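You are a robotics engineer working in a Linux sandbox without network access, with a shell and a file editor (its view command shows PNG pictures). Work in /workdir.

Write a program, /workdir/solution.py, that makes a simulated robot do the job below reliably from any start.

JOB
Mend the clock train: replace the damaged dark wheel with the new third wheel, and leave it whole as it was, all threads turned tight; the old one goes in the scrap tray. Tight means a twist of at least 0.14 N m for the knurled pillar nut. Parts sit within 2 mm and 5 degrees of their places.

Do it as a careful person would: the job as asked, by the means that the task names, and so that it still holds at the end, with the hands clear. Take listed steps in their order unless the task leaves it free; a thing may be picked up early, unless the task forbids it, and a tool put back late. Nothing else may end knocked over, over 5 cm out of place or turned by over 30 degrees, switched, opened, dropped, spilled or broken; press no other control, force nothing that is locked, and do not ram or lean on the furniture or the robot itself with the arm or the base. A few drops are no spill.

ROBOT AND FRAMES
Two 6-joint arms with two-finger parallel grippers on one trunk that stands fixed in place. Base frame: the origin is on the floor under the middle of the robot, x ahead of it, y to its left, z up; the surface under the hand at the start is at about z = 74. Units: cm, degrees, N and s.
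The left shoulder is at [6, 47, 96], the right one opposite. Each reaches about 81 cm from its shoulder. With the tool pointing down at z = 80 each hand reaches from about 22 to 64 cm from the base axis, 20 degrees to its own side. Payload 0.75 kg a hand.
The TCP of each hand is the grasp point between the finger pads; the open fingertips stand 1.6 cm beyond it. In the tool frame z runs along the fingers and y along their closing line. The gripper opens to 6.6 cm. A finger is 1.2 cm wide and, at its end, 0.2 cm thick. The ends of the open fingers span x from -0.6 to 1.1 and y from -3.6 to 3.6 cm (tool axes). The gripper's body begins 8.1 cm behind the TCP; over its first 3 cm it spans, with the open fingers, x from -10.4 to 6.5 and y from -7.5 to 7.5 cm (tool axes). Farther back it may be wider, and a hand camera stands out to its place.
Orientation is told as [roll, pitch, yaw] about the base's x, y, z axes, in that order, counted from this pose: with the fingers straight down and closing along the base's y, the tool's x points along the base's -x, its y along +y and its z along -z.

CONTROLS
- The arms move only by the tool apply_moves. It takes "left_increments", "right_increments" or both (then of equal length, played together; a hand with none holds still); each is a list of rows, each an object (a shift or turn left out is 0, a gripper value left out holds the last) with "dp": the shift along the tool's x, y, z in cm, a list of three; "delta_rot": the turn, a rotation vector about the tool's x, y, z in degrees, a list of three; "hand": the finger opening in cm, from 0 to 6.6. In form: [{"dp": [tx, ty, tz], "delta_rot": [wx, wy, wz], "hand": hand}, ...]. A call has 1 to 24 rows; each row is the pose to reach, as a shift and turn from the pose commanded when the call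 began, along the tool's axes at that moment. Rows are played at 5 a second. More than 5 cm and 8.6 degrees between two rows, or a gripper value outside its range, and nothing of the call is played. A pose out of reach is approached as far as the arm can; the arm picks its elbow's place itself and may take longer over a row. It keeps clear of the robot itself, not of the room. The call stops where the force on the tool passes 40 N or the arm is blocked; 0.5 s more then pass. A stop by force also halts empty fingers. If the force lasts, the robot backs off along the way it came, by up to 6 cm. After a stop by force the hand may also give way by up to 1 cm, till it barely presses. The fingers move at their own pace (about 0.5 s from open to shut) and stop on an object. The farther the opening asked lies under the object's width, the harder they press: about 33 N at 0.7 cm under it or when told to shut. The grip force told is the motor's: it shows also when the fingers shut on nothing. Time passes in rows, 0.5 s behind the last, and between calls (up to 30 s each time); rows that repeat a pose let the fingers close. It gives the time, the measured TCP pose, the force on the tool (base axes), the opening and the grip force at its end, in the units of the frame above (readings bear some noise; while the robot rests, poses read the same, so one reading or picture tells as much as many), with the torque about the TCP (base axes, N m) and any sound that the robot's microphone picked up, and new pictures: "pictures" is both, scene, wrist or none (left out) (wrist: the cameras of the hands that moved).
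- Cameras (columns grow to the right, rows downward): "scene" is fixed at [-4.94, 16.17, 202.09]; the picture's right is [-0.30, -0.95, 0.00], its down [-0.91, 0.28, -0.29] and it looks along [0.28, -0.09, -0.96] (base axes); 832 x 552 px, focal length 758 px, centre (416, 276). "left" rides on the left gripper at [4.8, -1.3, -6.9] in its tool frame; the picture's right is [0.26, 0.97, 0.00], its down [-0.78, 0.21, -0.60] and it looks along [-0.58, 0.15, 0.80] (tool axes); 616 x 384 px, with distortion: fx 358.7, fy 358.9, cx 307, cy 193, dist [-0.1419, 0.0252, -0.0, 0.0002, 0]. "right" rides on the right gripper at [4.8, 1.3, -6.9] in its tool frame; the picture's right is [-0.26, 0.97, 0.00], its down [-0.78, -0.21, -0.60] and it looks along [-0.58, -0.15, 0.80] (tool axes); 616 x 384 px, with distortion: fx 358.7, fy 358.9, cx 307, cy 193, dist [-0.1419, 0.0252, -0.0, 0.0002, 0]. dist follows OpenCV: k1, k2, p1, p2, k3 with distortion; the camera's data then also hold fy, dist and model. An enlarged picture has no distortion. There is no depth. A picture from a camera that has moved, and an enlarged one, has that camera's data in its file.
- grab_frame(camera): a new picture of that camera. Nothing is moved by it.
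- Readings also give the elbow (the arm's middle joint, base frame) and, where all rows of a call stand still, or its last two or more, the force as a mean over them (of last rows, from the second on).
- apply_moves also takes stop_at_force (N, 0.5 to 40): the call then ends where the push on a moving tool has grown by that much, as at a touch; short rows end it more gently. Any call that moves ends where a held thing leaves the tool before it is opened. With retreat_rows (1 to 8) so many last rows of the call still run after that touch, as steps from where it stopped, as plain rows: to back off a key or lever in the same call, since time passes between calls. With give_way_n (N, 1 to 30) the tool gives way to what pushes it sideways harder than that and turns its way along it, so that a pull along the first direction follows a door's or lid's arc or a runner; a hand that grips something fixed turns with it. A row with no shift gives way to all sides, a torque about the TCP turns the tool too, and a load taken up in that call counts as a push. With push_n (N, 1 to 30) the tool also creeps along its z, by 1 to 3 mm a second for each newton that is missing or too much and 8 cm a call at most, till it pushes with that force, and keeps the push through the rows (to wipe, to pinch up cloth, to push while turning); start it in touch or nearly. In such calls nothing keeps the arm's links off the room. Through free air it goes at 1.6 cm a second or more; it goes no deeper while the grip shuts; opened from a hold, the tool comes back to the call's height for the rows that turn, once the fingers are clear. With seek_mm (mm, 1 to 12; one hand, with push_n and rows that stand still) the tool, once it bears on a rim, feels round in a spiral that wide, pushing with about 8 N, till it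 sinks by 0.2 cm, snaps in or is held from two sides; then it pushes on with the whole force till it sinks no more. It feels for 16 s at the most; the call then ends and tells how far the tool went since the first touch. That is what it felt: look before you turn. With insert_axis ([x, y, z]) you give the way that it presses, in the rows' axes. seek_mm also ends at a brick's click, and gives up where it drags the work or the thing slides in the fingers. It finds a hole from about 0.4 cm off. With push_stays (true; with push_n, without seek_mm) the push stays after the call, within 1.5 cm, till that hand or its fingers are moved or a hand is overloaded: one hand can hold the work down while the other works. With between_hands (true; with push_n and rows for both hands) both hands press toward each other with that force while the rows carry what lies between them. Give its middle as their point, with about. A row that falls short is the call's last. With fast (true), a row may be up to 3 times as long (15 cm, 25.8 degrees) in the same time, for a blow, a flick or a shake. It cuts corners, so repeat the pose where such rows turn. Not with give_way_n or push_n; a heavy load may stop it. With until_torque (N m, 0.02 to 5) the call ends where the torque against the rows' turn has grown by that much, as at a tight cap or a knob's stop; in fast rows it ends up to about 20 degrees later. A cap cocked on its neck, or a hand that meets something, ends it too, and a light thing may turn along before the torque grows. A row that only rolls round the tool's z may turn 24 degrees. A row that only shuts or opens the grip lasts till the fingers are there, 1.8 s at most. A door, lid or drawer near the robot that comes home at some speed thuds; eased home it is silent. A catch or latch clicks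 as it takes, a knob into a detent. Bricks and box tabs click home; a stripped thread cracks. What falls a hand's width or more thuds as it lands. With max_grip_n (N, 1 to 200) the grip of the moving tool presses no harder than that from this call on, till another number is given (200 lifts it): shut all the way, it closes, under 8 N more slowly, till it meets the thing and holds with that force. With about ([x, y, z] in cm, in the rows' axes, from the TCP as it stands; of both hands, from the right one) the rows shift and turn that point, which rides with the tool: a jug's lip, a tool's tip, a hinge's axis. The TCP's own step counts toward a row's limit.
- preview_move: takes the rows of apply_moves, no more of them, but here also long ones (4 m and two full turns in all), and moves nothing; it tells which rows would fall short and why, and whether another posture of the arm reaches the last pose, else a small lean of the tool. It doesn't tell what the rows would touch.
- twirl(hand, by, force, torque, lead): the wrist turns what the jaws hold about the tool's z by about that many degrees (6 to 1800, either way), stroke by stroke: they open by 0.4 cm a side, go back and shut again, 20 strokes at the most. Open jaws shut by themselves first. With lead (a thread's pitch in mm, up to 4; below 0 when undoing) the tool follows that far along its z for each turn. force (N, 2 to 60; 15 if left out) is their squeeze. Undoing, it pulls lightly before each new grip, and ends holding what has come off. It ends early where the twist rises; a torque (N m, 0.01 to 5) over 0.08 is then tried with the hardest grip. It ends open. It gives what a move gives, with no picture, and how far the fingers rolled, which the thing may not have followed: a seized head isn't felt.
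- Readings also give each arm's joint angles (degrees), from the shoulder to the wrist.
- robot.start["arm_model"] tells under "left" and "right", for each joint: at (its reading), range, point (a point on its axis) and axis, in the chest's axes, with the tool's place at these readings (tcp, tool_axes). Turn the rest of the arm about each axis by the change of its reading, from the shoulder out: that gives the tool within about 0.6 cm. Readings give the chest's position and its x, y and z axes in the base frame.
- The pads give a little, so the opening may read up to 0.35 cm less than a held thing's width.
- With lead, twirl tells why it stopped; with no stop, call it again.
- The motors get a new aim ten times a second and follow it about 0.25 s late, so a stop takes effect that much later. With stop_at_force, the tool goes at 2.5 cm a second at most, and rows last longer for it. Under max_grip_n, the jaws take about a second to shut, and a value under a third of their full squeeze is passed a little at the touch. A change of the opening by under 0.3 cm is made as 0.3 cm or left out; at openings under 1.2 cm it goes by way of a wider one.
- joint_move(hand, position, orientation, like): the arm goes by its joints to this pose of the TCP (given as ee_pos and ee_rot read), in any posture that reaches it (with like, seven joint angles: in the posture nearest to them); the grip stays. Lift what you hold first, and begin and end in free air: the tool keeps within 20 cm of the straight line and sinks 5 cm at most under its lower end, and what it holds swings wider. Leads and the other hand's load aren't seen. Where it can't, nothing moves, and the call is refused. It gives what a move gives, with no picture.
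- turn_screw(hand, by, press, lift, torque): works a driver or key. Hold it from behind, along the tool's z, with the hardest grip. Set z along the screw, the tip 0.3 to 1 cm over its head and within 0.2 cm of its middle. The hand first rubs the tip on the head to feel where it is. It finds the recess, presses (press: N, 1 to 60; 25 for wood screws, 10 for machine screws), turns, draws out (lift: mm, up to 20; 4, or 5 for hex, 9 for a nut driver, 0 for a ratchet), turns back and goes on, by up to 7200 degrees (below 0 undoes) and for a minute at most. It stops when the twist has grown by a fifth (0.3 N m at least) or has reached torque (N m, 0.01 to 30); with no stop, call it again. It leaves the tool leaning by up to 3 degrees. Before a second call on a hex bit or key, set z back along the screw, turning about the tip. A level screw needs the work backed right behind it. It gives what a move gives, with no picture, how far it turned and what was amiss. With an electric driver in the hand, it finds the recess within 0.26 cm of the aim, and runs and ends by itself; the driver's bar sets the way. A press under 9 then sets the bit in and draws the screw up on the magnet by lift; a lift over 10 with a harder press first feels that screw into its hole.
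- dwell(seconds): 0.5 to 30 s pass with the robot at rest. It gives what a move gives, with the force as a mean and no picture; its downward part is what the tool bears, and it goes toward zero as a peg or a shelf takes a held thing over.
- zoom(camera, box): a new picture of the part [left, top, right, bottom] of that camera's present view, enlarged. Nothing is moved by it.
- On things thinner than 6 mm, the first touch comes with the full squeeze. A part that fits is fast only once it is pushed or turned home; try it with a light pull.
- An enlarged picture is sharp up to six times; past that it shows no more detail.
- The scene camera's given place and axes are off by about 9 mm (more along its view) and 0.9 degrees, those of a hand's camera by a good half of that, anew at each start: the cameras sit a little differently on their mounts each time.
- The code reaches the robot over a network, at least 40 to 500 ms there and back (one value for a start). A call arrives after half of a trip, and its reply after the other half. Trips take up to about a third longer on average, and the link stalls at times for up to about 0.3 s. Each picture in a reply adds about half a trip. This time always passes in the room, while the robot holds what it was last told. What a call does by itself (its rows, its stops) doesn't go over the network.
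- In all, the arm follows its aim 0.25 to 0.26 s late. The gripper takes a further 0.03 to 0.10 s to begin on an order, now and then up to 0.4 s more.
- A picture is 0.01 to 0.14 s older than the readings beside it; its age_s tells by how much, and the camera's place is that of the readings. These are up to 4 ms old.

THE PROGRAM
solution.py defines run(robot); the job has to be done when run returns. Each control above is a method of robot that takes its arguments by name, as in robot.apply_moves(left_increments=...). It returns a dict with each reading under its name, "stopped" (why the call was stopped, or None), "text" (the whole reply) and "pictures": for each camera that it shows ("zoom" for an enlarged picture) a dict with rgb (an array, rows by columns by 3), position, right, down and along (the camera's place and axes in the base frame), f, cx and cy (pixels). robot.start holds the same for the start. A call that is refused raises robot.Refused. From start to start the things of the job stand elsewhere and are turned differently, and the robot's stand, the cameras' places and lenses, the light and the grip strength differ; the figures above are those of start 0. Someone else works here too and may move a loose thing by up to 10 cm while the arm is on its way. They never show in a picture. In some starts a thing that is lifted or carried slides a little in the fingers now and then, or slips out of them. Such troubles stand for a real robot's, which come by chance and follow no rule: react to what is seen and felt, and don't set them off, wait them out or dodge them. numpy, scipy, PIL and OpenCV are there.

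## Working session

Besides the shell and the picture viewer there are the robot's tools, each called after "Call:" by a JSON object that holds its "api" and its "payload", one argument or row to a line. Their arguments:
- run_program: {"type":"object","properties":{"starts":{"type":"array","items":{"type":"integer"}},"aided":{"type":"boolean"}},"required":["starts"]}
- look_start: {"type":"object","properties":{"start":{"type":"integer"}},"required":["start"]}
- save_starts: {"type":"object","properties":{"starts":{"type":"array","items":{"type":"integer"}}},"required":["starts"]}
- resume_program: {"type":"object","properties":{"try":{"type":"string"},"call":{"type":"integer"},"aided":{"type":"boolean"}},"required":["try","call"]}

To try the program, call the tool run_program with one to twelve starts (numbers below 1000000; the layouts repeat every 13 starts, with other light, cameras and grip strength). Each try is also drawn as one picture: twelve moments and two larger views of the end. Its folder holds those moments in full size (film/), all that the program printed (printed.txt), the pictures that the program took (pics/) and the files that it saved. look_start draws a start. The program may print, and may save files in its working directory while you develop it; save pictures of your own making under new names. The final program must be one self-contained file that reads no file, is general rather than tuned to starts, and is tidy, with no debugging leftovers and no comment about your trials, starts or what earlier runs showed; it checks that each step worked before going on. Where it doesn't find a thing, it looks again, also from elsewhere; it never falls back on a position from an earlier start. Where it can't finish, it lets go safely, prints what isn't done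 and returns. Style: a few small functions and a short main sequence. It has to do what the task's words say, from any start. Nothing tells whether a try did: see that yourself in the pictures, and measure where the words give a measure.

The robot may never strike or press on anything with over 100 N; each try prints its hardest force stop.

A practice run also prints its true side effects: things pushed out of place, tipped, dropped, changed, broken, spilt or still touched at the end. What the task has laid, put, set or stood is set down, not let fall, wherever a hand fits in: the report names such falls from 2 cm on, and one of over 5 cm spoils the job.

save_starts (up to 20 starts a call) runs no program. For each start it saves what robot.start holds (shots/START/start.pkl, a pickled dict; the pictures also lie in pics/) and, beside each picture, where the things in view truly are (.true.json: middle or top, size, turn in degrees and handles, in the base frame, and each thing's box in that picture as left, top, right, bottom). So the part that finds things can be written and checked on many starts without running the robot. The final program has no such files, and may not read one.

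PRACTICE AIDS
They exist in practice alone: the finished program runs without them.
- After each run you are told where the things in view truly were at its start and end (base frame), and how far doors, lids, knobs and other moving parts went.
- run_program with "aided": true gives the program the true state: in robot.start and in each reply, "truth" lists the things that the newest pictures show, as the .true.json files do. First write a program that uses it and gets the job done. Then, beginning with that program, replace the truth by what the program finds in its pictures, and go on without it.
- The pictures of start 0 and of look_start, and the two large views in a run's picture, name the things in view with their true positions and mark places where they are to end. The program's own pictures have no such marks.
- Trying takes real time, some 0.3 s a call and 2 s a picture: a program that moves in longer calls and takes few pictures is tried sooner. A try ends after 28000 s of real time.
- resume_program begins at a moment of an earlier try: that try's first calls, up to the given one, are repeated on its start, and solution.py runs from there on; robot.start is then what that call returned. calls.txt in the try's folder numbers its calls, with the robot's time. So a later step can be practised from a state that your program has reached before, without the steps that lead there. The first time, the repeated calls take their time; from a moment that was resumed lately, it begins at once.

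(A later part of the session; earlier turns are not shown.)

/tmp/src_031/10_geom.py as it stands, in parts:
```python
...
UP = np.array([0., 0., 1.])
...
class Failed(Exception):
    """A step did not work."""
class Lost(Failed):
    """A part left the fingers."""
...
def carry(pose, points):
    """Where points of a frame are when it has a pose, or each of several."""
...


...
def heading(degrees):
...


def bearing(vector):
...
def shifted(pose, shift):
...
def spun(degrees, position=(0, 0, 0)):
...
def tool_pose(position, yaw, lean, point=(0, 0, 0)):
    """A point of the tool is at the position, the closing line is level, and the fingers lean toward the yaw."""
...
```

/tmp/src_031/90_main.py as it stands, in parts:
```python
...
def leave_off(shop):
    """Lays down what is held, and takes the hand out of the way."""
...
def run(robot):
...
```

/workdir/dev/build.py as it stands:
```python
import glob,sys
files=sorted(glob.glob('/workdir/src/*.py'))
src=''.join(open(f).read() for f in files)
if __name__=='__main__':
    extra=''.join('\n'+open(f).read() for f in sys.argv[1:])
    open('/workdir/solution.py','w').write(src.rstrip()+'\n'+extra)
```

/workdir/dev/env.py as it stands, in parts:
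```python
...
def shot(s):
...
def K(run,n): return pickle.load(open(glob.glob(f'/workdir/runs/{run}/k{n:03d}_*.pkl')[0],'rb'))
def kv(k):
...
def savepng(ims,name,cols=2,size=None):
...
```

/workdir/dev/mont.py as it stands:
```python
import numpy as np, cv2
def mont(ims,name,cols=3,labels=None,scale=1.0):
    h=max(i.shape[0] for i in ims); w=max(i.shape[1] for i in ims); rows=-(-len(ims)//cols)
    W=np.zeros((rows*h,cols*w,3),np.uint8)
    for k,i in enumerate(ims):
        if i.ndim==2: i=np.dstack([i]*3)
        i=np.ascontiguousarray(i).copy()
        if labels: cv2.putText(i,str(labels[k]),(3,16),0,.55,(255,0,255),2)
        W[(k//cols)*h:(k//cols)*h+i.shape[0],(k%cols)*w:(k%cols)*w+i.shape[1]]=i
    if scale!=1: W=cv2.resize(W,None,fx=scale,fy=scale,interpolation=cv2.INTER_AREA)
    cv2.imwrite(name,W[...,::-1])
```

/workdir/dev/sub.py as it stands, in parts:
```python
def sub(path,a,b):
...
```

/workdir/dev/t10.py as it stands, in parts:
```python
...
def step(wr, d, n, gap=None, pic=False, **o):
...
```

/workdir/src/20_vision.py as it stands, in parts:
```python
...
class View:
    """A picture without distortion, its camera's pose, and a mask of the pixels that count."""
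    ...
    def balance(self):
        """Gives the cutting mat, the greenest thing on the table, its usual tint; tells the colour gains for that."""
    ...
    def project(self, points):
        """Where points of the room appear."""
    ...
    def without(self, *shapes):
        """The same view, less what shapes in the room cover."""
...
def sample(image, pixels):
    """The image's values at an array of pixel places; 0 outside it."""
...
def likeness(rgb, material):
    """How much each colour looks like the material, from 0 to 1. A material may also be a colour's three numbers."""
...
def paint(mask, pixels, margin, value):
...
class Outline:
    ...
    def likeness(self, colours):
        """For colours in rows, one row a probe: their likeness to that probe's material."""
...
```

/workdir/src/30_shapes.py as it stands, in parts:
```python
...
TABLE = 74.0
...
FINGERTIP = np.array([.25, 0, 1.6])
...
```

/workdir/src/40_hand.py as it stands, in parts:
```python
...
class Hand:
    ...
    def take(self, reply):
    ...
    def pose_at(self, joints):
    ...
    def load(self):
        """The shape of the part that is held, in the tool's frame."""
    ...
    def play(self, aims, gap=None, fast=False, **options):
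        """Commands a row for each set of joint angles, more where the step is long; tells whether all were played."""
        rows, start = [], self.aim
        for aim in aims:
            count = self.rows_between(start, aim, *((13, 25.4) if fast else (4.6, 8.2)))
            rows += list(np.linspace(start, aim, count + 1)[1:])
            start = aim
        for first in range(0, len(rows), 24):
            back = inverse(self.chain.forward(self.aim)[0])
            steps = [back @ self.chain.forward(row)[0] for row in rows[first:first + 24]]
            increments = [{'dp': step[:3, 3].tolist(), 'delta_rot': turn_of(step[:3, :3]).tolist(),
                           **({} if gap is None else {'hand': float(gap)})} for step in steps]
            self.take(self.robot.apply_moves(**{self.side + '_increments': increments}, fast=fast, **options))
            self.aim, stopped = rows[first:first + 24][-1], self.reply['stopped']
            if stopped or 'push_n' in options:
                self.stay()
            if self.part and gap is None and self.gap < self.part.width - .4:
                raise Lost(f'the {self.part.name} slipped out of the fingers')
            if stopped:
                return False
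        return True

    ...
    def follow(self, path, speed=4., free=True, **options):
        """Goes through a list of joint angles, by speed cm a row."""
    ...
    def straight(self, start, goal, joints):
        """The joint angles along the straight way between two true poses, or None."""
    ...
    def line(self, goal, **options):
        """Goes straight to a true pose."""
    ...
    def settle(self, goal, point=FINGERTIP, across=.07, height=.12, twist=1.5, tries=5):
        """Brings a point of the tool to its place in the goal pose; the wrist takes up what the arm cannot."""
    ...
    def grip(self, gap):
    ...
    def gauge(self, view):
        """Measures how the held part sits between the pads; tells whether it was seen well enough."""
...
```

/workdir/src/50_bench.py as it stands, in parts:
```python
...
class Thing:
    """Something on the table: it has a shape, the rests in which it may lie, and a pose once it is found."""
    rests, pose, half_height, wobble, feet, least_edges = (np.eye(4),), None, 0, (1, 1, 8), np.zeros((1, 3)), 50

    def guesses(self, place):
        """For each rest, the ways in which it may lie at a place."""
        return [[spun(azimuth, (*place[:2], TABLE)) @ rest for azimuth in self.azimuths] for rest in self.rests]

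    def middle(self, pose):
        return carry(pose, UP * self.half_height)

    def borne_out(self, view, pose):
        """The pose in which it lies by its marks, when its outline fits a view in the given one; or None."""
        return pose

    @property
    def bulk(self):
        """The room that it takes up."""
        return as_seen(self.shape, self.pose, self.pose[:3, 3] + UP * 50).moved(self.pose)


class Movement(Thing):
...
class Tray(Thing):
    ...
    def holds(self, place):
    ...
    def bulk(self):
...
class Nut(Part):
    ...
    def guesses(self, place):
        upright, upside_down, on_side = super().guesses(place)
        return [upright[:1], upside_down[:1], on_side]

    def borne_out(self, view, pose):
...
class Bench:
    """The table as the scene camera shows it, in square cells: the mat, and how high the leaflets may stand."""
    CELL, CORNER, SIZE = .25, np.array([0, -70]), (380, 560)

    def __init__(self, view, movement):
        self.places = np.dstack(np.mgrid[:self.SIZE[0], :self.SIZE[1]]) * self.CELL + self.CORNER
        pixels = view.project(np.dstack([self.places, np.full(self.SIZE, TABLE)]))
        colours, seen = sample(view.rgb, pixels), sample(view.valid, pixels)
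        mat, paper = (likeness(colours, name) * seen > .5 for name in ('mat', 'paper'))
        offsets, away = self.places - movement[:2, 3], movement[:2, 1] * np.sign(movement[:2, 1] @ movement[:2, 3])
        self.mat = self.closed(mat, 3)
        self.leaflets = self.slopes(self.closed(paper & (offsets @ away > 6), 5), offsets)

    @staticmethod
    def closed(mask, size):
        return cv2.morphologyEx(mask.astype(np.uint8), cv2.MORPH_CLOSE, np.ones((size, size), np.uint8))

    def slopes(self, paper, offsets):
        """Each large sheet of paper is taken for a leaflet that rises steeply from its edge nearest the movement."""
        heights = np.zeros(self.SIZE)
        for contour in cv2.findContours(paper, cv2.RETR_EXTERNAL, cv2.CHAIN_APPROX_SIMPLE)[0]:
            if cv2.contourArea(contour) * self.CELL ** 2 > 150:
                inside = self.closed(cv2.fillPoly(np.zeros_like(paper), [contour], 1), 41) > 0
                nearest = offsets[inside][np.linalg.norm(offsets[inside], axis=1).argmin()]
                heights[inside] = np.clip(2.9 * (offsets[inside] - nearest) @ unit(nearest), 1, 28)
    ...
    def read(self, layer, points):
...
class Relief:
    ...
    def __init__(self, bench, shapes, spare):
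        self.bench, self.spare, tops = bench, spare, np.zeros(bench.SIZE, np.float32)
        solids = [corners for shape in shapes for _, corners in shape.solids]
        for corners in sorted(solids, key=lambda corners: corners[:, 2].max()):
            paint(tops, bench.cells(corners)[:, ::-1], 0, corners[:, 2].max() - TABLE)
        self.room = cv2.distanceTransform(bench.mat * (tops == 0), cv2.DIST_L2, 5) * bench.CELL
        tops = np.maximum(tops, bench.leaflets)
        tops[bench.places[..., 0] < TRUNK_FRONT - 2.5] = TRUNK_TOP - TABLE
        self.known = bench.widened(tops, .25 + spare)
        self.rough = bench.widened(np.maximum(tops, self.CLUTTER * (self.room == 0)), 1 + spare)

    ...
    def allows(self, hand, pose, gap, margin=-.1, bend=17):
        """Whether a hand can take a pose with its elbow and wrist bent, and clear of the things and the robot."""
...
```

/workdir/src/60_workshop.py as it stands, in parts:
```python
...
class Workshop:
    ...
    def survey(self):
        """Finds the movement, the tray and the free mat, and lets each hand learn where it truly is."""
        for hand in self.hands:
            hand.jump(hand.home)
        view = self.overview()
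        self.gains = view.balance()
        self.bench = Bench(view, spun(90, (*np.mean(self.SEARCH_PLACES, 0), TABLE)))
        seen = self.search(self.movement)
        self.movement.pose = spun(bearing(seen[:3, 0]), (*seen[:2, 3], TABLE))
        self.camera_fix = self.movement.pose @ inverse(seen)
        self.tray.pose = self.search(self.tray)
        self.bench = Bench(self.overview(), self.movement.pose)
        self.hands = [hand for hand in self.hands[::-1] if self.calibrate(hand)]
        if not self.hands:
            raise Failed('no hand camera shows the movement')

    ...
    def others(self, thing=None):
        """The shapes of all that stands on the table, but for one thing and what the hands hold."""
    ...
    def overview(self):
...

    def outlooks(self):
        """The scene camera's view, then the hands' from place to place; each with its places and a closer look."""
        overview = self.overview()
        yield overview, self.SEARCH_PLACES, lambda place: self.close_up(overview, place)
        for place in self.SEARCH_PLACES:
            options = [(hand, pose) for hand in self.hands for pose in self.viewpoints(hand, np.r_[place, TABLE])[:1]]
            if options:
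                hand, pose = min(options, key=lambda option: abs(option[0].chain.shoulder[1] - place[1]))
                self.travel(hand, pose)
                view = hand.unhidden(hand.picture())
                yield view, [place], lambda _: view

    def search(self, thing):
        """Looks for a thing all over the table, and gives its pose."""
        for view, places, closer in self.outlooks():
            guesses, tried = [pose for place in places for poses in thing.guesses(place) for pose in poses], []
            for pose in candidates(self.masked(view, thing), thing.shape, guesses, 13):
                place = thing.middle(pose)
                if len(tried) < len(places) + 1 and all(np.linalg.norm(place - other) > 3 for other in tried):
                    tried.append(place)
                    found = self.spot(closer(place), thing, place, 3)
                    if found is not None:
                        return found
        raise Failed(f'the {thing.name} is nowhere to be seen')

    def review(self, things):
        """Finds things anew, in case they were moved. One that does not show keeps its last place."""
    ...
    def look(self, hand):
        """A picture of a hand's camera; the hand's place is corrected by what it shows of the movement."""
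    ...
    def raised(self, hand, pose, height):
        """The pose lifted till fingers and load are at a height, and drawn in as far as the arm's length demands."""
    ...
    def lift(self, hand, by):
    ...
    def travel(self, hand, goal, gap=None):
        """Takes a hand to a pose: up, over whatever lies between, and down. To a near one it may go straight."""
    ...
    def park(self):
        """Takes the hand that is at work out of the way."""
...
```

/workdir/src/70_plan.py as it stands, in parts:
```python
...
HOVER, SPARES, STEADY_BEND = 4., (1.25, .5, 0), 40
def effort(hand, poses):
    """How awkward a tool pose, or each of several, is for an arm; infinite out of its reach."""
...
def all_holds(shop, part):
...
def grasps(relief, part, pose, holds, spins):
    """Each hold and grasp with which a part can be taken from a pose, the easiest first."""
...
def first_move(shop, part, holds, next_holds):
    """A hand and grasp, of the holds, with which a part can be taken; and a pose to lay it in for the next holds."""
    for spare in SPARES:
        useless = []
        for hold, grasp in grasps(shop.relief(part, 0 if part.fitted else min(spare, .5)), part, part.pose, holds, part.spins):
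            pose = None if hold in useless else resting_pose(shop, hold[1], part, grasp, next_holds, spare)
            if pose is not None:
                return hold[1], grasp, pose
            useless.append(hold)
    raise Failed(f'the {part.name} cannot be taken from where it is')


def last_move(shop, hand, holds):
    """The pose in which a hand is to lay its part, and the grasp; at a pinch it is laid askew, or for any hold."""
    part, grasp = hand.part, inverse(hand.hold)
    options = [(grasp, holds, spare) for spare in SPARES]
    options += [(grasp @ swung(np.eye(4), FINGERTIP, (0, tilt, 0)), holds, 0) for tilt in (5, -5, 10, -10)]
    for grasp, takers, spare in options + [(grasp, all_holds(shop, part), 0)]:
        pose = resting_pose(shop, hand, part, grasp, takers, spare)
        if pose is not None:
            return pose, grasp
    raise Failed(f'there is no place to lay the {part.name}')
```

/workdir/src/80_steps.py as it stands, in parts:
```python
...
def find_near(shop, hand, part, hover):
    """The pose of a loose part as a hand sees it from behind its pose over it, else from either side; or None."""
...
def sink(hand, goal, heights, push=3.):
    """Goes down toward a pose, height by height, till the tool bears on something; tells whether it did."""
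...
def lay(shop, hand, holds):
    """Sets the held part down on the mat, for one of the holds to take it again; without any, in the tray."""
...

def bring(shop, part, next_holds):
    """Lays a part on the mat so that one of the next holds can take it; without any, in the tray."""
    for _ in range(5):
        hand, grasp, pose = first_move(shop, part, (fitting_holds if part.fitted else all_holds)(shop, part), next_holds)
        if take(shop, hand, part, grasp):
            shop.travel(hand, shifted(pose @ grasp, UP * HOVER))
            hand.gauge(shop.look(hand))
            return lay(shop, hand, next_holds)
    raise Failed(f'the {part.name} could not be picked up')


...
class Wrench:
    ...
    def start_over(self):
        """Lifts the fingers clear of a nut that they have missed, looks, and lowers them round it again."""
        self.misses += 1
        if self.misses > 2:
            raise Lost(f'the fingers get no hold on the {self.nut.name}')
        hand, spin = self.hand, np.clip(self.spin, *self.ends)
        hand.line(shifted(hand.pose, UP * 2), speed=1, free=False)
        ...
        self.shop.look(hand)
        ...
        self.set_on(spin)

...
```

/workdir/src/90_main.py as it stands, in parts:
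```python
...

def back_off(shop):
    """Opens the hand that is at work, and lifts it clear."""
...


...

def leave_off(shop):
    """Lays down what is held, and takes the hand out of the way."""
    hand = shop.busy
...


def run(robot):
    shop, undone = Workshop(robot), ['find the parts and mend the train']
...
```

View /workdir/runs/038_start44/film/05_430s.png

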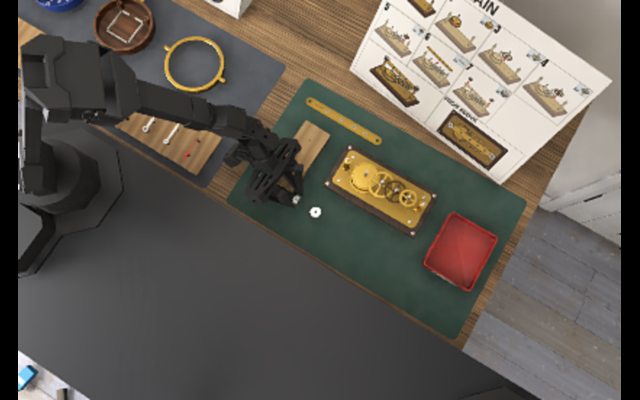

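```bash
cd /workdir; cat dev/env.py | head -60; python3 - <<'E'
import json,glob
for s in range(13):
    f=glob.glob(f'shots/{s}/pics/*scene.true.json')[0]; T=json.load(open(f)); T=T if isinstance(T,list) else T.get('things',T)
    g=lambda n:[t for t in T if t['name']==n]
    print(s,[(t['name'],t.get('centre',t.get('top')),t.get('size'),t.get('yaw')) for t in T if 'block' in t['name'] or t['name'] in('third wheel','new third wheel')])
print([t['name'] for t in T])
E
```

```text
import sys,pickle,json,glob,time
sys.path.insert(0,'/workdir/dev')
import build
exec(compile(build.src,'sol','exec'))
from mont import mont
from plot import plot
np.set_printoptions(precision=2,suppress=True,linewidth=200)
def draw(fit,k=0,z=1,crop=0):
    view,shape,corners=fit.terms[k]; o,e,s=fit.matches[k]
    im=cv2.resize(view.rgb.astype(np.uint8),None,fx=z,fy=z,interpolation=cv2.INTER_CUBIC); at=o.at(view.pixels(corners(fit.x)))
    m=np.abs(np.sum((at-e)*o.normal,1))
    for p,ss,mm in zip(at,s,m):
        cv2.circle(im,tuple(np.round(((p+.5)*z-.5)*8).astype(int).tolist()),10,(0,255,0) if ss>.5 and mm<1.5 else (255,0,0) if ss>.5 else (0,80,255),-1,cv2.LINE_AA,3)
    if crop and len(at): im=cv2.getRectSubPix(im,(crop,crop),tuple(((at.min(0)+at.max(0))/2*z).tolist()))
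    return im
def wire(view,shape,z=1,im=None):
    if im is None: im=cv2.resize(view.rgb.astype(np.uint8),None,fx=z,fy=z,interpolation=cv2.INTER_CUBIC)
    for m,c in shape.solids:
        h=cv2.convexHull((((view.project(c)+.5)*z-.5).clip(-5000,5000)*8).astype(np.int32)); cv2.polylines(im,[h],True,(0,255,255),1,cv2.LINE_AA,3)
    return im
def rpose(r,h): return frame(Rotation.from_euler('xyz',r[h+'_ee_rot'],degrees=True).as_matrix()@TOOL_DOWN,r[h+'_ee_pos'])
def kview(k,fingers=True):
    v=View.__new__(View); v.rgb=k['rgb'].astype(np.float32); v.valid=k['valid']; v.f=k['f']; v.centre=k['centre']; v.contrasts={}
    v.pose=k['pose']@k['mount'] if 'mount' in k else k['vpose']
    return v.without(fingers_shape(k['gap']).moved(k['pose'])) if fingers and 'mount' in k else v
def shot(s):
    st=pickle.load(open(f'/workdir/shots/{s}/start.pkl','rb')); T=json.load(open(f'/workdir/shots/{s}/pics/000_scene.true.json'))['things']
    b=[t for t in T if t['name']=='train bridge'][0]; return st,T,spun(b['yaw'],b['centre'][:2]+[74])
def K(run,n): return pickle.load(open(glob.glob(f'/workdir/runs/{run}/k{n:03d}_*.pkl')[0],'rb'))
def kv(k):
    v=View.__new__(View); v.rgb=k['rgb'].astype(np.float32); v.valid=k['valid']; v.f=k['f']; v.centre=k['centre']; v.contrasts={}; v.pose=k['vpose']; return v
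def savepng(ims,name,cols=2,size=None):
    size=size or ims[0].shape[1::-1]; ims=[cv2.resize(np.asarray(i).astype(np.uint8),size,interpolation=cv2.INTER_AREA) for i in ims]
    while len(ims)%cols: ims.append(np.zeros_like(ims[0]))
    cv2.imwrite('/tmp/'+name+'.png',np.vstack([np.hstack(ims[i:i+cols]) for i in range(0,len(ims),cols)])[...,::-1])
def loadck(path):
    class U(pickle.Unpickler):
        def persistent_load(s, i): return None if i in('robot','none') else globals()[i[4:]]
    return U(open('/workdir/runs/' + path + '.ck', 'rb')).load()[1]
0 [('third wheel', [30.8, 17.0, 75.7], [4.4, 4.4, 6.6], 88.0), ('wheel block', [36.0, 23.0, 75.0], [6.4, 15.0, 2.0], -90.0)]
1 [('third wheel', [46.3, -2.5, 75.8], [4.4, 4.4, 6.6], 167.0), ('wheel block', [36.0, 23.0, 75.0], [6.4, 15.0, 2.0], -90.0)]
2 [('third wheel', [50.6, 18.2, 75.7], [4.4, 4.4, 6.6], 56.0), ('wheel block', [55.6, 10.5, 75.0], [6.4, 15.0, 2.0], -129.0)]
3 [('third wheel', [49.4, 7.2, 75.7], [4.4, 4.4, 6.6], -51.0), ('wheel block', [62.9, 4.9, 75.0], [6.4, 15.0, 2.0], -135.0)]
4 [('third wheel', [28.4, 9.8, 75.7], [4.4, 4.4, 6.6], 100.0), ('wheel block', [36.0, 23.0, 75.0], [6.4, 15.0, 2.0], -90.0)]
5 [('third wheel', [33.7, 23.4, 75.7], [4.4, 4.4, 6.6], 78.0), ('wheel block', [36.0, 13.0, 75.0], [6.4, 15.0, 2.0], -90.0)]
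6 [('third wheel', [47.5, 6.8, 75.7], [4.4, 4.4, 6.6], -34.0), ('wheel block', [36.0, 23.0, 75.0], [6.4, 15.0, 2.0], -90.0)]
7 [('third wheel', [42.4, -2.4, 75.7], [4.4, 4.4, 6.6], -130.0), ('wheel block', [59.4, 1.4, 75.0], [6.4, 15.0, 2.0], -135.0)]
8 [('third wheel', [32.9, -16.9, 75.7], [4.4, 4.4, 6.6], -64.0), ('wheel block', [59.4, 1.4, 75.0], [6.4, 15.0, 2.0], -135.0)]
9 [('third wheel', [38.3, -9.0, 75.7], [4.4, 4.4, 6.6], -97.0), ('wheel block', [59.4, 1.4, 75.0], [6.4, 15.0, 2.0], -135.0)]
10 [('third wheel', [51.5, 0.7, 75.8], [4.4, 4.4, 6.6], 143.0)]
11 [('third wheel', [43.9, 7.4, 76.9], [4.4, 4.4, 6.6], 176.0), ('wheel block', [36.0, 23.0, 75.0], [6.4, 15.0, 2.0], -90.0)]
12 [('third wheel', [48.9, 17.0, 75.7], [4.4, 4.4, 6.6], 48.0), ('wheel block', [36.0, 23.0, 75.0], [6.4, 15.0, 2.0], -90.0)]
['spring barrel', 'centre wheel', 'third wheel', 'escape wheel', 'train bridge', 'knurled pillar nut', 'knurled pillar nut', 'damaged dark wheel', 'scrap', 'scrap tray', 'wheel block', 'leaflet', 'sweep hand']
```

```bash
cd /workdir; cat > /tmp/blk.py <<'E'
exec(open('dev/env.py').read())
ims=[]
for s in range(13):
    st,T,M=shot(s); v=View(st['pictures']['scene']); v.balance()
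    tray=Tray(); t=[t for t in T if t['name']=='scrap tray'][0]; c=t.get('centre',t.get('top')); tray.pose=spun(t['yaw'],(c[0],c[1],74))
    mv=Movement(); mv.pose=M
    b=Bench(v.without(mv.bulk,tray.bulk),M)
    pixels = v.project(np.dstack([b.places, np.full(b.SIZE, TABLE)])); col=sample(v.rgb,pixels)
    seen=sample(v.without(mv.bulk,tray.bulk).valid,pixels)
    big=cv2.morphologyEx(b.mat,cv2.MORPH_OPEN,np.ones((9,9),np.uint8))
    hull=np.zeros(b.SIZE,np.uint8); n,lab,stt,_=cv2.connectedComponentsWithStats(big); k=1+stt[1:,4].argmax()
    paint(hull,np.argwhere(lab==k)[:,::-1],0,1)
    blocks=cv2.morphologyEx((hull*seen*(likeness(col,'wood')>.5)).astype(np.uint8),cv2.MORPH_OPEN,cv2.getStructuringElement(cv2.MORPH_ELLIPSE,(17,17)))
    im=col.copy(); im[hull==0]*=.5; im[blocks>0]=im[blocks>0]*.5+[0,0,128]
    ims.append(im[40:340,100:460][::-1,::-1])
savepng(ims,'blk',5,(288,240))
E
python3 /tmp/blk.py
```

```text
(no output)
```

View /tmp/blk.png

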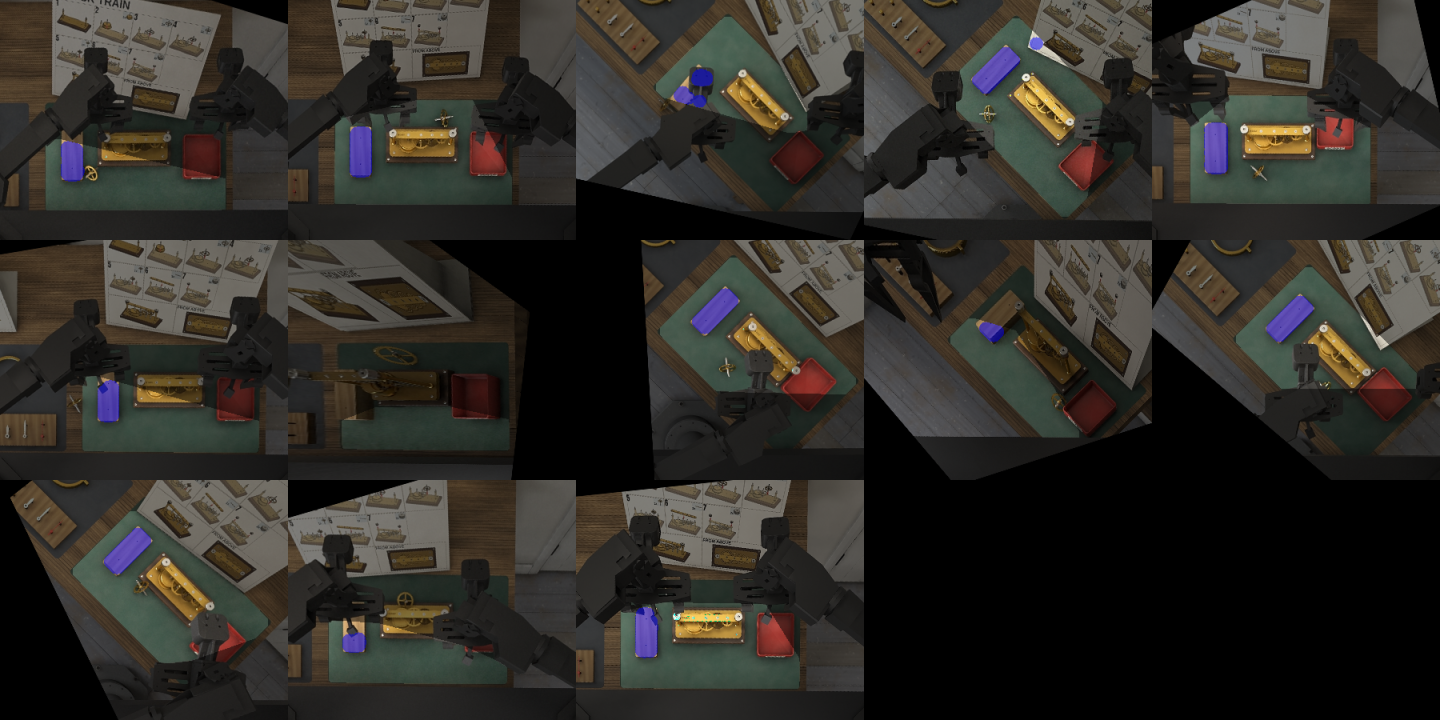

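```bash
cd /workdir; cat > /tmp/e1.py <<'E'
exec(open('dev/sub.py').read())
B='src/50_bench.py'
sub(B,'''    """The table as the scene camera shows it, in square cells: the mat, and how high the leaflets may stand."""''',
'''    """The table as the scene camera shows it, in square cells: the mat, and how high leaflets and blocks may stand."""''')
sub(B,'''        mat, paper = (likeness(colours, name) * seen > .5 for name in ('mat', 'paper'))
''','''        mat, paper, wood = (likeness(colours, name) * seen > .5 for name in ('mat', 'paper', 'wood'))
''')
sub(B,'''        self.leaflets = self.slopes(self.closed(paper & (offsets @ away > 6), 5), offsets)

    @staticmethod
    def closed(mask, size):
        return cv2.morphologyEx(mask.astype(np.uint8), cv2.MORPH_CLOSE, np.ones((size, size), np.uint8))
''','''        leaflets = self.slopes(self.closed(paper & (offsets @ away > 6), 5), offsets)
        self.heights = np.maximum(leaflets, 2. * self.blocks(wood, np.linalg.norm(offsets, axis=2) < 36))

    @staticmethod
    def closed(mask, size, kind=cv2.MORPH_CLOSE):
        return cv2.morphologyEx(mask.astype(np.uint8), kind, np.ones((size, size), np.uint8))

    def blocks(self, wood, near):
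        """The broad patches of wood on the mat."""
        inside = np.zeros(self.SIZE, np.uint8)
        paint(inside, np.argwhere(self.closed(self.mat * near, 9, cv2.MORPH_OPEN))[:, ::-1], 0, 1)
        return cv2.morphologyEx(inside * wood, cv2.MORPH_OPEN, cv2.getStructuringElement(cv2.MORPH_ELLIPSE, (21, 21)))
''')
sub(B,"tops = np.maximum(tops, bench.leaflets)","tops = np.maximum(tops, bench.heights)")
sub('src/60_workshop.py',"self.bench = Bench(self.overview(), self.movement.pose)","self.bench = Bench(self.overview().without(*self.others()), self.movement.pose)")
E
python3 /tmp/e1.py; cat dev/fake.py | head -80; ls runs/031_start34/pics | head -12
```

```text
"""Offline run of the whole program on a kinematic fake robot (no pictures)."""
exec(open('/workdir/dev/env.py').read())
import traceback,os
DEV=[a for a in sys.argv[1:] if not a.isdigit()]; sys.argv=[a for a in sys.argv if a not in DEV]
if DEV:
    os.chdir('/tmp'); exec(open('/workdir/dev/t_common.py').read()+open('/workdir/dev/'+DEV[0]+'.py').read()); keep=lambda *a,**k:0; checkpoint=lambda *a:None; Count0=Count; Count=lambda r:r.w.robot
class Fake:
    class Refused(Exception): pass
    def __init__(s): s.t=0; s.n=0; s.start={'time':0}
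    def grab_frame(s,camera): return {'text':'time'}
    def reply(s,h,gap,stopped=None,F=0,T=0):
        P=h.chain.forward(h.q)[0]; p=h.side+'_'
        return {'text':'time','time':round(s.t,1),p+'ee_pos':P[:3,3],p+'ee_rot':Rotation.from_matrix(P[:3,:3]@TOOL_DOWN).as_euler('xyz',degrees=True),p+'finger_gap':gap,p+'grasp_force':0,p+'wrist_force':[0,0,F],p+'ft_torque':[0,0,T],p+'joint angles':np.insert(h.q,2,0),'stopped':stopped}
    def joint_move(s,hand,position,orientation,like):
        h=[h for h in s.w.hands if h.side==hand][0]; s.t+=1; s.n+=1; T=h.torque[2]
        h.q=h.chain.solve(frame(Rotation.from_euler('xyz',orientation,degrees=True).as_matrix()@TOOL_DOWN,position),h.joints); return s.reply(h,h.gap)
    def apply_moves(s,left_increments=None,right_increments=None,fast=False,until_torque=None,push_n=None,seek_mm=None,insert_axis=None):
        if seek_mm:
            h=s.w.busy; P=h.pose@h.hold; h.q=h.joints_for(shifted(h.pose,h.part.seat[:3,3]+UP*.6-P[:3,3]),h.joints); s.t+=10; h.part.u=6.1
            return s.reply(h,h.gap,'sank')
        rows=left_increments or right_increments; h=[h for h in s.w.hands if h.side==('left' if left_increments else 'right')][0]
        A=h.chain.forward(h.aim)[0]; q=h.aim; s.t+=.2*len(rows)+.7; s.n+=1; prev=np.eye(4); y0=yaw_of(h.pose); dy=0
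        for r in rows:
            S=frame(turn(r['delta_rot']),r['dp']); d=difference(S,prev); prev=S
            assert np.linalg.norm(d[:3])<(15 if fast else 5) and np.linalg.norm(d[3:])<(25.8 if fast else 8.6),d
            q=h.chain.solve(A@S,q); assert q is not None
            y1=yaw_of(h.pose_at(q)); dy+=wrap(y1-y0); y0=y1
        h.q=q; gap=rows[-1].get('hand',h.gap); tip=carry(h.pose_at(q),FINGERTIP); T=0; stop=None
        if 'hand' in rows[-1]:
            near=min(s.w.parts,key=lambda p:np.linalg.norm(p.middle(p.pose)-tip)+9*(p.name=='new wheel' and s.w.parts[4].fitted)) if s.w.parts else None
            nuts=[p for p in s.w.parts[:2] if np.linalg.norm(p.middle(p.seat)-tip)<2]
            if nuts and nuts[0].fitted or nuts and h.part is None: near=nuts[0]
            gap=max(gap,near.width-.07) if near else gap
            if nuts and gap<2.2:
                n=nuts[0]; n.u=min(max(getattr(n,'u',0)+dy/360,0),6.1)
                if n.u==0 and dy<0: T=.31; stop='torque' if until_torque else None
        elif h.part is None and 2<gap<2.2:
            n=[p for p in s.w.parts[:2] if np.linalg.norm(p.middle(p.seat)-tip)<3]
            if n and n[0].u<6.1: h.q=h.joints
        F=0
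        if h.part and h.part.name!='x':
            P=h.pose_at(q)@h.hold; low=carry(P,h.part.feet)[:,2].min()
            if low<74.0: F=6
            if isinstance(h.part,Nut) and not h.part.fitted and np.linalg.norm((P-h.part.seat)[:2,3])<1:
                top=1.0 if np.linalg.norm((P-h.part.seat)[:2,3])>.1 else .65; r=P[2,3]-h.part.seat[2,3]
                if r<top: F=6; h.q=h.joints_for(shifted(h.pose_at(q),UP*(top-r)),q)
        return s.reply(h,gap,stop,F,T)
Hand.picture=lambda h: type('V',(),dict(share=lambda *a:1))(); Hand.sight=lambda *a:True; Hand.gauge=lambda *a:True; Hand.unhidden=lambda h,v:v; Hand.note_lag=lambda *a:None
place_is_free=lambda *a:True; Workshop.spot=lambda w,v,t,p,r:t.pose; Workshop.review=lambda w,t:w.park(); Workshop.survey=lambda w:None
def load(s):
    r=('014' if s==2 else '015')+f'_start{s}'; w,new=loadck(r+'/found'); m=w.movement
    w.bench=Bench(kv(K(r,6 if s==9 else 5)),m.pose); w.parts=[]
    w.tray.pose=spun(bearing(w.tray.pose[:3,0]),(*w.tray.pose[:2,3],74))
    def search(w,t): return w.grounded(t,new.pose,UP)
    Workshop.search=search; f=Fake(); f.w=w; w.robot=Count0(f) if DEV else f
    for h in w.hands: h.robot=w.robot; h.lag*=0; h.aim=h.q=h.joints; h.home=tool_pose(h.chain.shoulder+(38,0,13),0,0)
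    return w,f
W=Workshop; P0=persist
def persist(w,step,p):
    t=f.t; P0(w,step,p); out.append(f'{w.busy.side[0] if w.busy else "-"}{f.t-t:.0f}')
for s in [int(a) for a in sys.argv[1:]] or range(13):
    Workshop=W; w,f=load(s); Workshop=lambda r:w; out=[]; t=time.time()
    try: run(f)
    except Exception: traceback.print_exc(limit=-4)
    print(s,'sim %.0f calls %d cpu %.0f'%(f.t,f.n,time.time()-t),*out,flush=True)
000_left.json
000_left.png
000_right.json
000_right.png
000_scene.json
000_scene.png
003_scene.json
003_scene.png
004_scene.json
004_scene.png
005_zoom.json
005_zoom.png
```

```bash
cd /workdir; sed -i 's/cv2.MORPH_ELLIPSE, (21, 21)/cv2.MORPH_ELLIPSE, (17, 17)/' src/50_bench.py; cat dev/ntest.py; ls runs/035_start44/*.pkl | xargs -n1 basename | tr '\n' ' '
```

```text
"""python3 dev/ntest.py GLOB..: respot recorded nut sightings"""
exec(open('/workdir/dev/env.py').read())
L0=locate
def locate(*a,**k):
    global LAST; LAST=L0(*a,**k); return LAST
F=[]; ims=[]; show='-v' in sys.argv
for d in sorted(sum([glob.glob('/workdir/runs/'+g) for g in sys.argv[1:] if g[0]!='-'],[])):
    cks=sorted(glob.glob(d+'/*.ck')); w=loadck(cks[0][14:-3] if cks else '035_start44/side'); s=int(d.split('start')[1])
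    st,T,M=shot(s if s<26 else s%13); W=w.movement.pose@inverse(M); nut=w.parts[1]
    for f in sorted(glob.glob(d+'/k*.pkl')):
        if not any(t in f for t in ('_spot','_side','_over')): continue
        k=pickle.load(open(f,'rb'))
        if 'nut' not in k.get('name','nut'): continue
        hand=k['vpose'][2,3]<150; w.others=lambda t=None:[Shape(s) for s in k.get('others',[])]
        T=[t for t in k['truth'] if 'nut' in t['name'] and 'centre' in t and t['centre'][2]<80]; t=min(T,key=lambda t:np.linalg.norm(carry(W,t['centre'])-k['place'])) if T else None
        c=None if t is None else carry(W,t['centre']); dist=99 if t is None else np.linalg.norm((c-k['place'])[:2])
        pose=w.spot(kv(k),nut,k['place'],4 if hand else 3); ft=LAST; m=nut.middle(ft.pose if pose is None else pose); tilt=angle(ft.pose[:3,2],UP)
        ok=pose is not None and t is not None and np.linalg.norm((m-c)[:2])<.6 and abs(tilt-t['tilt'])<8
        tag='ok' if ok else 'WRONG' if pose is not None else 'miss' if dist<3 else 'none'; F.append((tag,ft.support,ft.count))
        if tag in('WRONG','miss') or ok and (ft.support<.6 or tilt>20) or tag=='none' and ft.support>.45:
            print(tag,f[14:-4],'H' if hand else 'S','d %.1f'%dist,'err',None if c is None else m-c,'tilt %.0f az %.0f'%(tilt,bearing((ft.pose if pose is None else pose)[:3,2])),np.array(nut.__dict__.pop('dbg',0)),t and t['tilt'],'sup %.2f n %d'%(ft.support,ft.count))
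            if show and (tag=='WRONG' or '-w' not in sys.argv): ims.append(draw(ft,z=3,crop=300))
for tag in ('ok','WRONG','miss','none'):
    a=np.array([f[1:] for f in F if f[0]==tag]); print(tag,len(a),*(np.percentile(a,[0,10,50,100],axis=0).T if len(a) else ''))
if ims: savepng(ims[:15],'nt',5,(240,240))
k001_look.pkl k002_spot.pkl k003_look.pkl k004_spot.pkl k005_look.pkl k006_look.pkl k007_sideS.pkl k008_look.pkl k009_sideH.pkl k010_look.pkl k011_sideH.pkl k012_look.pkl k013_look.pkl k014_look.pkl plays.pkl 
```

```bash
cd /workdir; sed -i 's/nut=w.parts\[1\]$/nut=w.parts[1]; nut.slipped=True/' dev/ntest.py; python3 dev/ntest.py '03[5-8]*' '030_start41' '031_start43' '018*' '022*' 2>&1 | cut -c1-170 | tail -40
```

```text
none 022_start7/k009_spot S d 151.2 err [  30.08 -148.56   74.39] tilt 90 az 91 0 0 sup 0.48 n 14
none 022_start7/k013_spot S d 137.0 err [  21.37 -132.39   74.38] tilt 90 az 136 0 0 sup 0.50 n 11
none 022_start7/k015_spot H d 183.1 err [   8.13 -185.14   74.4 ] tilt 90 az 33 0 0 sup 0.60 n 9
none 022_start7/k016_spot H d 153.2 err [   2.31 -151.2    74.38] tilt 90 az 135 0 0 sup 0.50 n 8
none 022_start7/k018_spot H d 99.0 err None tilt 90 az 57 0 None sup 0.58 n 7
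none 022_start7/k019_spot H d 99.0 err None tilt 90 az 94 0 None sup 0.75 n 9
WRONG 030_start41/k074_spot S d 99.0 err None tilt 90 az -124 0 None sup 0.56 n 18
none 030_start41/k078_spot H d 99.0 err None tilt 90 az 135 0 None sup 0.53 n 9
none 030_start41/k081_spot H d 99.0 err None tilt 90 az 60 0 None sup 0.47 n 4
none 030_start41/k088_spot S d 40.4 err [13.23 37.42 -1.81] tilt 90 az 55 0 0 sup 0.45 n 15
none 030_start41/k091_spot H d 40.3 err [-29.55 -27.7   -1.84] tilt 90 az 34 0 0 sup 0.45 n 6
ok 031_start43/k013_spot H d 0.6 err [-0.01  0.12 -0.02] tilt 90 az 132 0 90 sup 0.53 n 17
none 031_start43/k017_spot H d 28.6 err [  7.39 -30.04  -0.04] tilt 90 az 0 0 90 sup 0.72 n 14
ok 031_start43/k020_spot H d 0.6 err [ 0.19  0.11 -0.02] tilt 90 az 128 0 90 sup 0.65 n 17
none 031_start43/k023_spot H d 28.0 err [  6.74 -27.7    0.43] tilt 90 az 87 0 0 sup 0.90 n 9
none 031_start43/k024_spot H d 17.0 err [16.58  0.64  0.08] tilt 0 az 179 0 0 sup 0.47 n 15
ok 035_start44/k007_sideS S d 0.0 err [-0.04  0.14 -0.02] tilt 90 az -90 0 90 sup 0.81 n 21
ok 035_start44/k009_sideH H d 0.0 err [-0.05  0.06 -0.02] tilt 90 az -86 0 90 sup 0.77 n 34
ok 035_start44/k011_sideH H d 0.0 err [-0.25  0.   -0.02] tilt 90 az -86 0 90 sup 0.75 n 33
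ok 036_start44/k002_spot H d 0.0 err [-0.12  0.07 -0.02] tilt 90 az -85 0 90 sup 0.68 n 28
ok 036_start44/k004_spot H d 0.0 err [-0.03  0.12 -0.02] tilt 90 az -88 0 90 sup 1.00 n 23
none 036_start44/k005_spot S d 43.9 err [42.82 -6.78  0.38] tilt 90 az -7 0 0 sup 0.45 n 15
ok 036_start44/k007_spot S d 0.8 err [ 0.04  0.16 -0.02] tilt 90 az -90 0 90 sup 0.79 n 19
none 036_start44/k009_spot S d 33.0 err [33.01  4.93 -0.03] tilt 90 az 91 0 90 sup 0.47 n 14
ok 036_start44/k011_spot H d 0.4 err [-0.03 -0.17 -0.02] tilt 90 az -88 0 90 sup 1.00 n 17
ok 037_start44/k002_spot H d 0.0 err [-0.12  0.06 -0.02] tilt 90 az -86 0 90 sup 0.71 n 28
ok 038_start44/k002_spot H d 0.0 err [-0.12  0.06 -0.02] tilt 90 az -86 0 90 sup 0.71 n 28
ok 038_start44/k004_spot H d 0.1 err [-0.14  0.16 -0.02] tilt 90 az -88 0 90 sup 0.68 n 27
ok 038_start44/k006_spot H d 0.4 err [-0.13  0.22 -0.02] tilt 90 az -86 0 90 sup 0.68 n 28
ok 038_start44/k008_spot H d 0.3 err [-0.1  -0.22 -0.02] tilt 90 az 95 0 90 sup 0.67 n 32
ok 36 [0.53 0.68 0.84 1.  ] [17. 20. 45. 65.]
WRONG 1 [0.56 0.56 0.56 0.56] [18. 18. 18. 18.]
miss 0
none 54 [0.12 0.21 0.37 0.9 ] [ 3.    5.06  9.   15.62]
```

```bash
cd /workdir; cat > /tmp/e2.py <<'E'
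exec(open('dev/sub.py').read())
B='src/50_bench.py'; W='src/60_workshop.py'; P='src/70_plan.py'; S='src/80_steps.py'; M='src/90_main.py'
sub(B,'''    rests, pose, half_height, wobble, feet, least_edges = (np.eye(4),), None, 0, (1, 1, 8), np.zeros((1, 3)), 50
''','''    rests, pose, half_height, wobble, feet, least_edges = (np.eye(4),), None, 0, (1, 1, 8), np.zeros((1, 3)), 50
    has_fallen = False
''')
sub(B,'''        return [upright[:1], upside_down[:1], on_side]
''','''        return [upright[:1], upside_down[:1], on_side] if self.has_fallen else [upright[:1]]
''')
sub(W,'''        self.bench = Bench(self.overview().without(*self.others()), self.movement.pose)
''','''        view = self.overview()
        self.bench, self.first_picture = Bench(view.without(*self.others()), self.movement.pose), view.rgb
''')
sub(W,'''    def outlooks(self):
        """The scene camera's view, then the hands' from place to place; each with its places and a closer look."""
        overview = self.overview()
''','''    def outlooks(self, thing):
        """The scene camera's view, then the hands' from place to place; each with its places and a closer look.

        What has fallen can only be where the scene has changed.
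        """
        overview = self.overview()
        if thing.has_fallen:
            change = np.abs(cv2.blur(np.log((overview.rgb + 20) / (self.first_picture + 20)), (3, 3))).max(2)
            overview.valid *= cv2.dilate(np.uint8(change > .25), np.ones((19, 19), np.uint8))
''')
sub(W,"in self.outlooks():","in self.outlooks(thing):")
sub(P,'''    """A hand and grasp, of the holds, with which a part can be taken; and a pose to lay it in for the next holds."""''',
'''    """A hand and grasp, of the holds, to take a part with, and a pose to lay it in for the next holds; or None."""''')
sub(P,'''            useless.append(hold)
    raise Failed(f'the {part.name} cannot be taken from where it is')
''','''            useless.append(hold)
    return None


def drag_move(shop, part):
    """A hand, its pose with the shut fingertips on a part, and the way along which to draw that into the open."""
    relief, outline, top = shop.relief(part, -.25), carry(part.pose, part.footprint), part.bulk.points[:, 2].max()
    touches = [(hand, tool_pose(np.r_[part.middle(part.pose)[:2], top], yaw, lean, FINGERTIP))
               for hand in shop.hands for lean in (0, 15, 30, 45) for yaw in range(0, 360, 30)]
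    touches = [touch for touch in sorted(touches, key=lambda touch: effort(*touch)) if relief.allows(*touch, 0, -.5)]
    ways = [length * heading(azimuth) for length in (3, 5, 8) for azimuth in range(0, 360, 20)]
    ways.sort(key=lambda way: np.linalg.norm(way) / 4 - shop.bench.read(relief.room, outline + way).clip(0, 2).min())
    for way in ways:
        blocked = [np.sum(shop.bench.read(relief.known, outline + way * share) > 0) for share in np.linspace(0, 1, 6)]
        if blocked[-1] == 0 and max(np.diff(blocked)) <= 0 and any(
                grasps(shop.relief(part, .5), part, shifted(part.pose, way), all_holds(shop, part), part.spins)):
            for hand, pose in touches:
                if all(relief.allows(hand, shifted(pose, shift), 0) for shift in (way, UP * HOVER, way + UP * HOVER)):
                    return hand, pose, way
    raise Failed(f'the {part.name} is out of reach')
''')
sub(S,'''def bring(shop, part, next_holds):
    """Lays a part on the mat so that one of the next holds can take it; without any, in the tray."""
    for _ in range(5):
        hand, grasp, pose = first_move(shop, part, (fitting_holds if part.fitted else all_holds)(shop, part), next_holds)
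        if take(shop, hand, part, grasp):
            shop.travel(hand, shifted(pose @ grasp, UP * HOVER))
            hand.gauge(shop.look(hand))
            return lay(shop, hand, next_holds)
    raise Failed(f'the {part.name} could not be picked up')
''','''def drag(shop, part):
    """Draws a part that lies too tight to be gripped into the open, with the shut fingertips on its top."""
    hand, touch, way = drag_move(shop, part)
    seen = find_near(shop, hand, part, shifted(touch, UP * HOVER))
    if seen is not None:
        part.pose, touch = seen, shifted(touch, (part.middle(seen) - part.middle(part.pose)) * [1, 1, 0])
    shop.travel(hand, shifted(touch, UP * HOVER), 0)
    hand.line(shifted(touch, UP * 1.5), speed=1.5)
    hand.settle(shifted(touch, UP * 1.2), across=.12)
    if sink(hand, touch, np.r_[1.2:-1.3:-.25], 4):
        pressing = hand.aim - hand.lag.mean(0)
        path = hand.straight(hand.pose_at(pressing), shifted(hand.pose_at(pressing), way), pressing) or []
        hand.follow([pressing] + path, speed=.4, free=False)
    part.pose = shifted(part.pose, carry(hand.pose - touch, FINGERTIP) * [1, 1, 0])
    shop.lift(hand, HOVER)
    shop.review([part])


def bring(shop, part, next_holds):
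    """Lays a part on the mat so that one of the next holds can take it; without any, in the tray."""
    for _ in range(6):
        move = first_move(shop, part, (fitting_holds if part.fitted else all_holds)(shop, part), next_holds)
        if move is None and (part.fitted or isinstance(part, Wheel)):
            break
        if move is None:
            drag(shop, part)
        elif take(shop, move[0], part, move[1]):
            hand, grasp, pose = move
            shop.travel(hand, shifted(pose @ grasp, UP * HOVER))
            hand.gauge(shop.look(hand))
            return lay(shop, hand, next_holds)
    raise Failed(f'the {part.name} could not be picked up')
''')
s=open(M).read(); a=s.index('def back_off'); b=s.index('def run(')
s=s[:a]+'''def free_hand(shop):
    """Lets the hand that is at work lay down what it holds, or open and lift clear."""
    hand = shop.busy
    if hand and not hand.part and hand.gap < 3:
        hand.grip(max(hand.gap + 1, 2))
    if hand:
        hand.line(shop.raised(hand, hand.pose, 86), speed=1.5, free=False)
    if hand and hand.part:
        lay(shop, hand, all_holds(shop, hand.part))


def find_again(shop, part):
    """Looks for a part that has gone astray. If it is nowhere on the table, it is taken to be on its seat."""
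    part.fitted = False
    try:
        part.pose = shop.search(part)
    except Failed:
        part.fitted, part.pose = True, part.seated


def persist(shop, step, part):
    """Does a step; where that fails, frees the hand, finds the part again and begins anew."""
    for _ in range(3):
        try:
            return step(shop, part)
        except Failed as trouble:
            print(f'Trying again: {trouble}.')
            with contextlib.suppress(Lost):
                free_hand(shop)
            if isinstance(trouble, Lost) or not part.fitted:
                find_again(shop, part)
    return step(shop, part)


'''+s[b:]
s=s.replace('''            leave_off(shop)
''','''            free_hand(shop)
            shop.park()
''')
open(M,'w').write(s)
sub('src/40_hand.py','''                raise Lost(f'the {self.part.name} slipped out of the fingers')
''','''                part, self.part, self.part.has_fallen = self.part, None, True
''')
sub('src/40_hand.py','''                part, self.part, self.part.has_fallen = self.part, None, True
''','''                part, self.part = self.part, None
                part.has_fallen = True
                raise Lost(f'the {part.name} slipped out of the fingers')
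''')
sub(S,'''        if self.misses > 2:
            raise Lost(''','''        if self.misses > 2:
            self.nut.has_fallen = True
            raise Lost(''')
E
python3 /tmp/e2.py; sed -i 's/nut.slipped=True/nut.has_fallen=True/' dev/ntest.py; sed -n 25,100p src/90_main.py
```

```text
        shop.review([shop.tray, part])
        if shop.tray.holds(part.middle(part.pose)):
            return
    raise Failed(f'the {part.name} does not stay in the tray')


def free_hand(shop):
    """Lets the hand that is at work lay down what it holds, or open and lift clear."""
    hand = shop.busy
    if hand and not hand.part and hand.gap < 3:
        hand.grip(max(hand.gap + 1, 2))
    if hand:
        hand.line(shop.raised(hand, hand.pose, 86), speed=1.5, free=False)
    if hand and hand.part:
        lay(shop, hand, all_holds(shop, hand.part))


def find_again(shop, part):
    """Looks for a part that has gone astray. If it is nowhere on the table, it is taken to be on its seat."""
    part.fitted = False
    try:
        part.pose = shop.search(part)
    except Failed:
        part.fitted, part.pose = True, part.seated


def persist(shop, step, part):
    """Does a step; where that fails, frees the hand, finds the part again and begins anew."""
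    for _ in range(3):
        try:
            return step(shop, part)
        except Failed as trouble:
            print(f'Trying again: {trouble}.')
            with contextlib.suppress(Lost):
                free_hand(shop)
            if isinstance(trouble, Lost) or not part.fitted:
                find_again(shop, part)
    return step(shop, part)


def run(robot):
    shop, undone = Workshop(robot), ['find the parts and mend the train']
    try:
        shop.survey()
        first_nut, second_nut, bridge, escape, damaged, new = list_parts(shop)
        steps = [(take_out, part) for part in (first_nut, second_nut, bridge, escape)] + [(scrap, damaged)]
        steps += [(fit, part) for part in (new, escape, bridge, second_nut, first_nut)]
        undone = [f'{step.__name__.replace("_", " ")} the {part.name}' for step, part in steps]
        for step, part in steps:
            persist(shop, step, part)
            undone.pop(0)
        shop.park()
    except (Failed, robot.Refused) as trouble:
        print(f'Stopped: {trouble}. Not done: {", ".join(undone) or "park the hand"}.')
        with contextlib.suppress(Failed, robot.Refused):
            free_hand(shop)
            shop.park()
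```

```bash
cd /workdir; cat > /tmp/e3.py <<'E'
exec(open('dev/sub.py').read())
M='src/90_main.py'
sub(M,'''    """Looks for a part that has gone astray. If it is nowhere on the table, it is taken to be on its seat."""''','''    """Looks for a part that has gone astray. One that fell and is nowhere on the table may be on its seat."""''')
sub(M,'''        part.fitted, part.pose = True, part.seated
''','''        if part.has_fallen:
            part.fitted, part.pose = True, part.seated
''')
sub(M,"if isinstance(trouble, Lost) or not part.fitted:","if part.has_fallen or not part.fitted:")
sub('dev/fake.py',"w.bench=Bench(kv(K(r,6 if s==9 else 5)),m.pose); w.parts=[]\n    w.tray.pose=spun(bearing(w.tray.pose[:3,0]),(*w.tray.pose[:2,3],74))",
"w.parts=[]\n    w.tray.pose=spun(bearing(w.tray.pose[:3,0]),(*w.tray.pose[:2,3],74)); w.bench=Bench(kv(K(r,6 if s==9 else 5)).without(*w.others()),m.pose)")
E
python3 /tmp/e3.py; (python3 dev/fake.py 0 1 2 3 4 5 6 > /tmp/f1.txt 2>&1 &) ; python3 dev/fake.py 7 8 9 10 11 12 > /tmp/f2.txt 2>&1; sleep 25; cat /tmp/f1.txt /tmp/f2.txt | cut -c1-200
```

```text
0 sim 608 calls 264 cpu 14 l85 r89 r22 l30 -38 l57 l28 r38 r104 l110
1 sim 589 calls 251 cpu 12 l83 r88 l28 l27 -38 r30 l35 l32 r110 l109
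2 sim 762 calls 348 cpu 11 r170 r82 r21 r23 -33 r71 r29 r32 r104 r191
3 sim 712 calls 326 cpu 10 r155 r82 r22 r23 -33 r30 r29 r32 r104 r198
4 sim 574 calls 249 cpu 12 l82 r88 l27 l24 -39 l28 l28 l33 r109 l109
5 sim 571 calls 248 cpu 13 l84 r88 r21 r27 -34 l28 r35 r32 r104 l110
6 sim 603 calls 255 cpu 13 l83 r88 l32 r33 -36 r30 r32 l43 r109 l109
7 sim 680 calls 292 cpu 12 r141 r82 r23 r24 -34 r36 r29 r32 r104 r172
8 sim 706 calls 303 cpu 11 r141 r82 r21 r26 -33 r59 r31 r32 r103 r172
9 sim 707 calls 303 cpu 12 r155 r82 r22 r26 -34 r38 r30 r32 r104 r181
10 sim 751 calls 345 cpu 11 r171 r82 r21 r23 -33 r61 r29 r32 r104 r191
11 sim 580 calls 251 cpu 14 l83 r88 l27 l23 -37 l33 l29 l31 r110 l109
12 sim 605 calls 265 cpu 13 l83 r88 l27 l26 -38 l50 l33 l31 r110 l109
```

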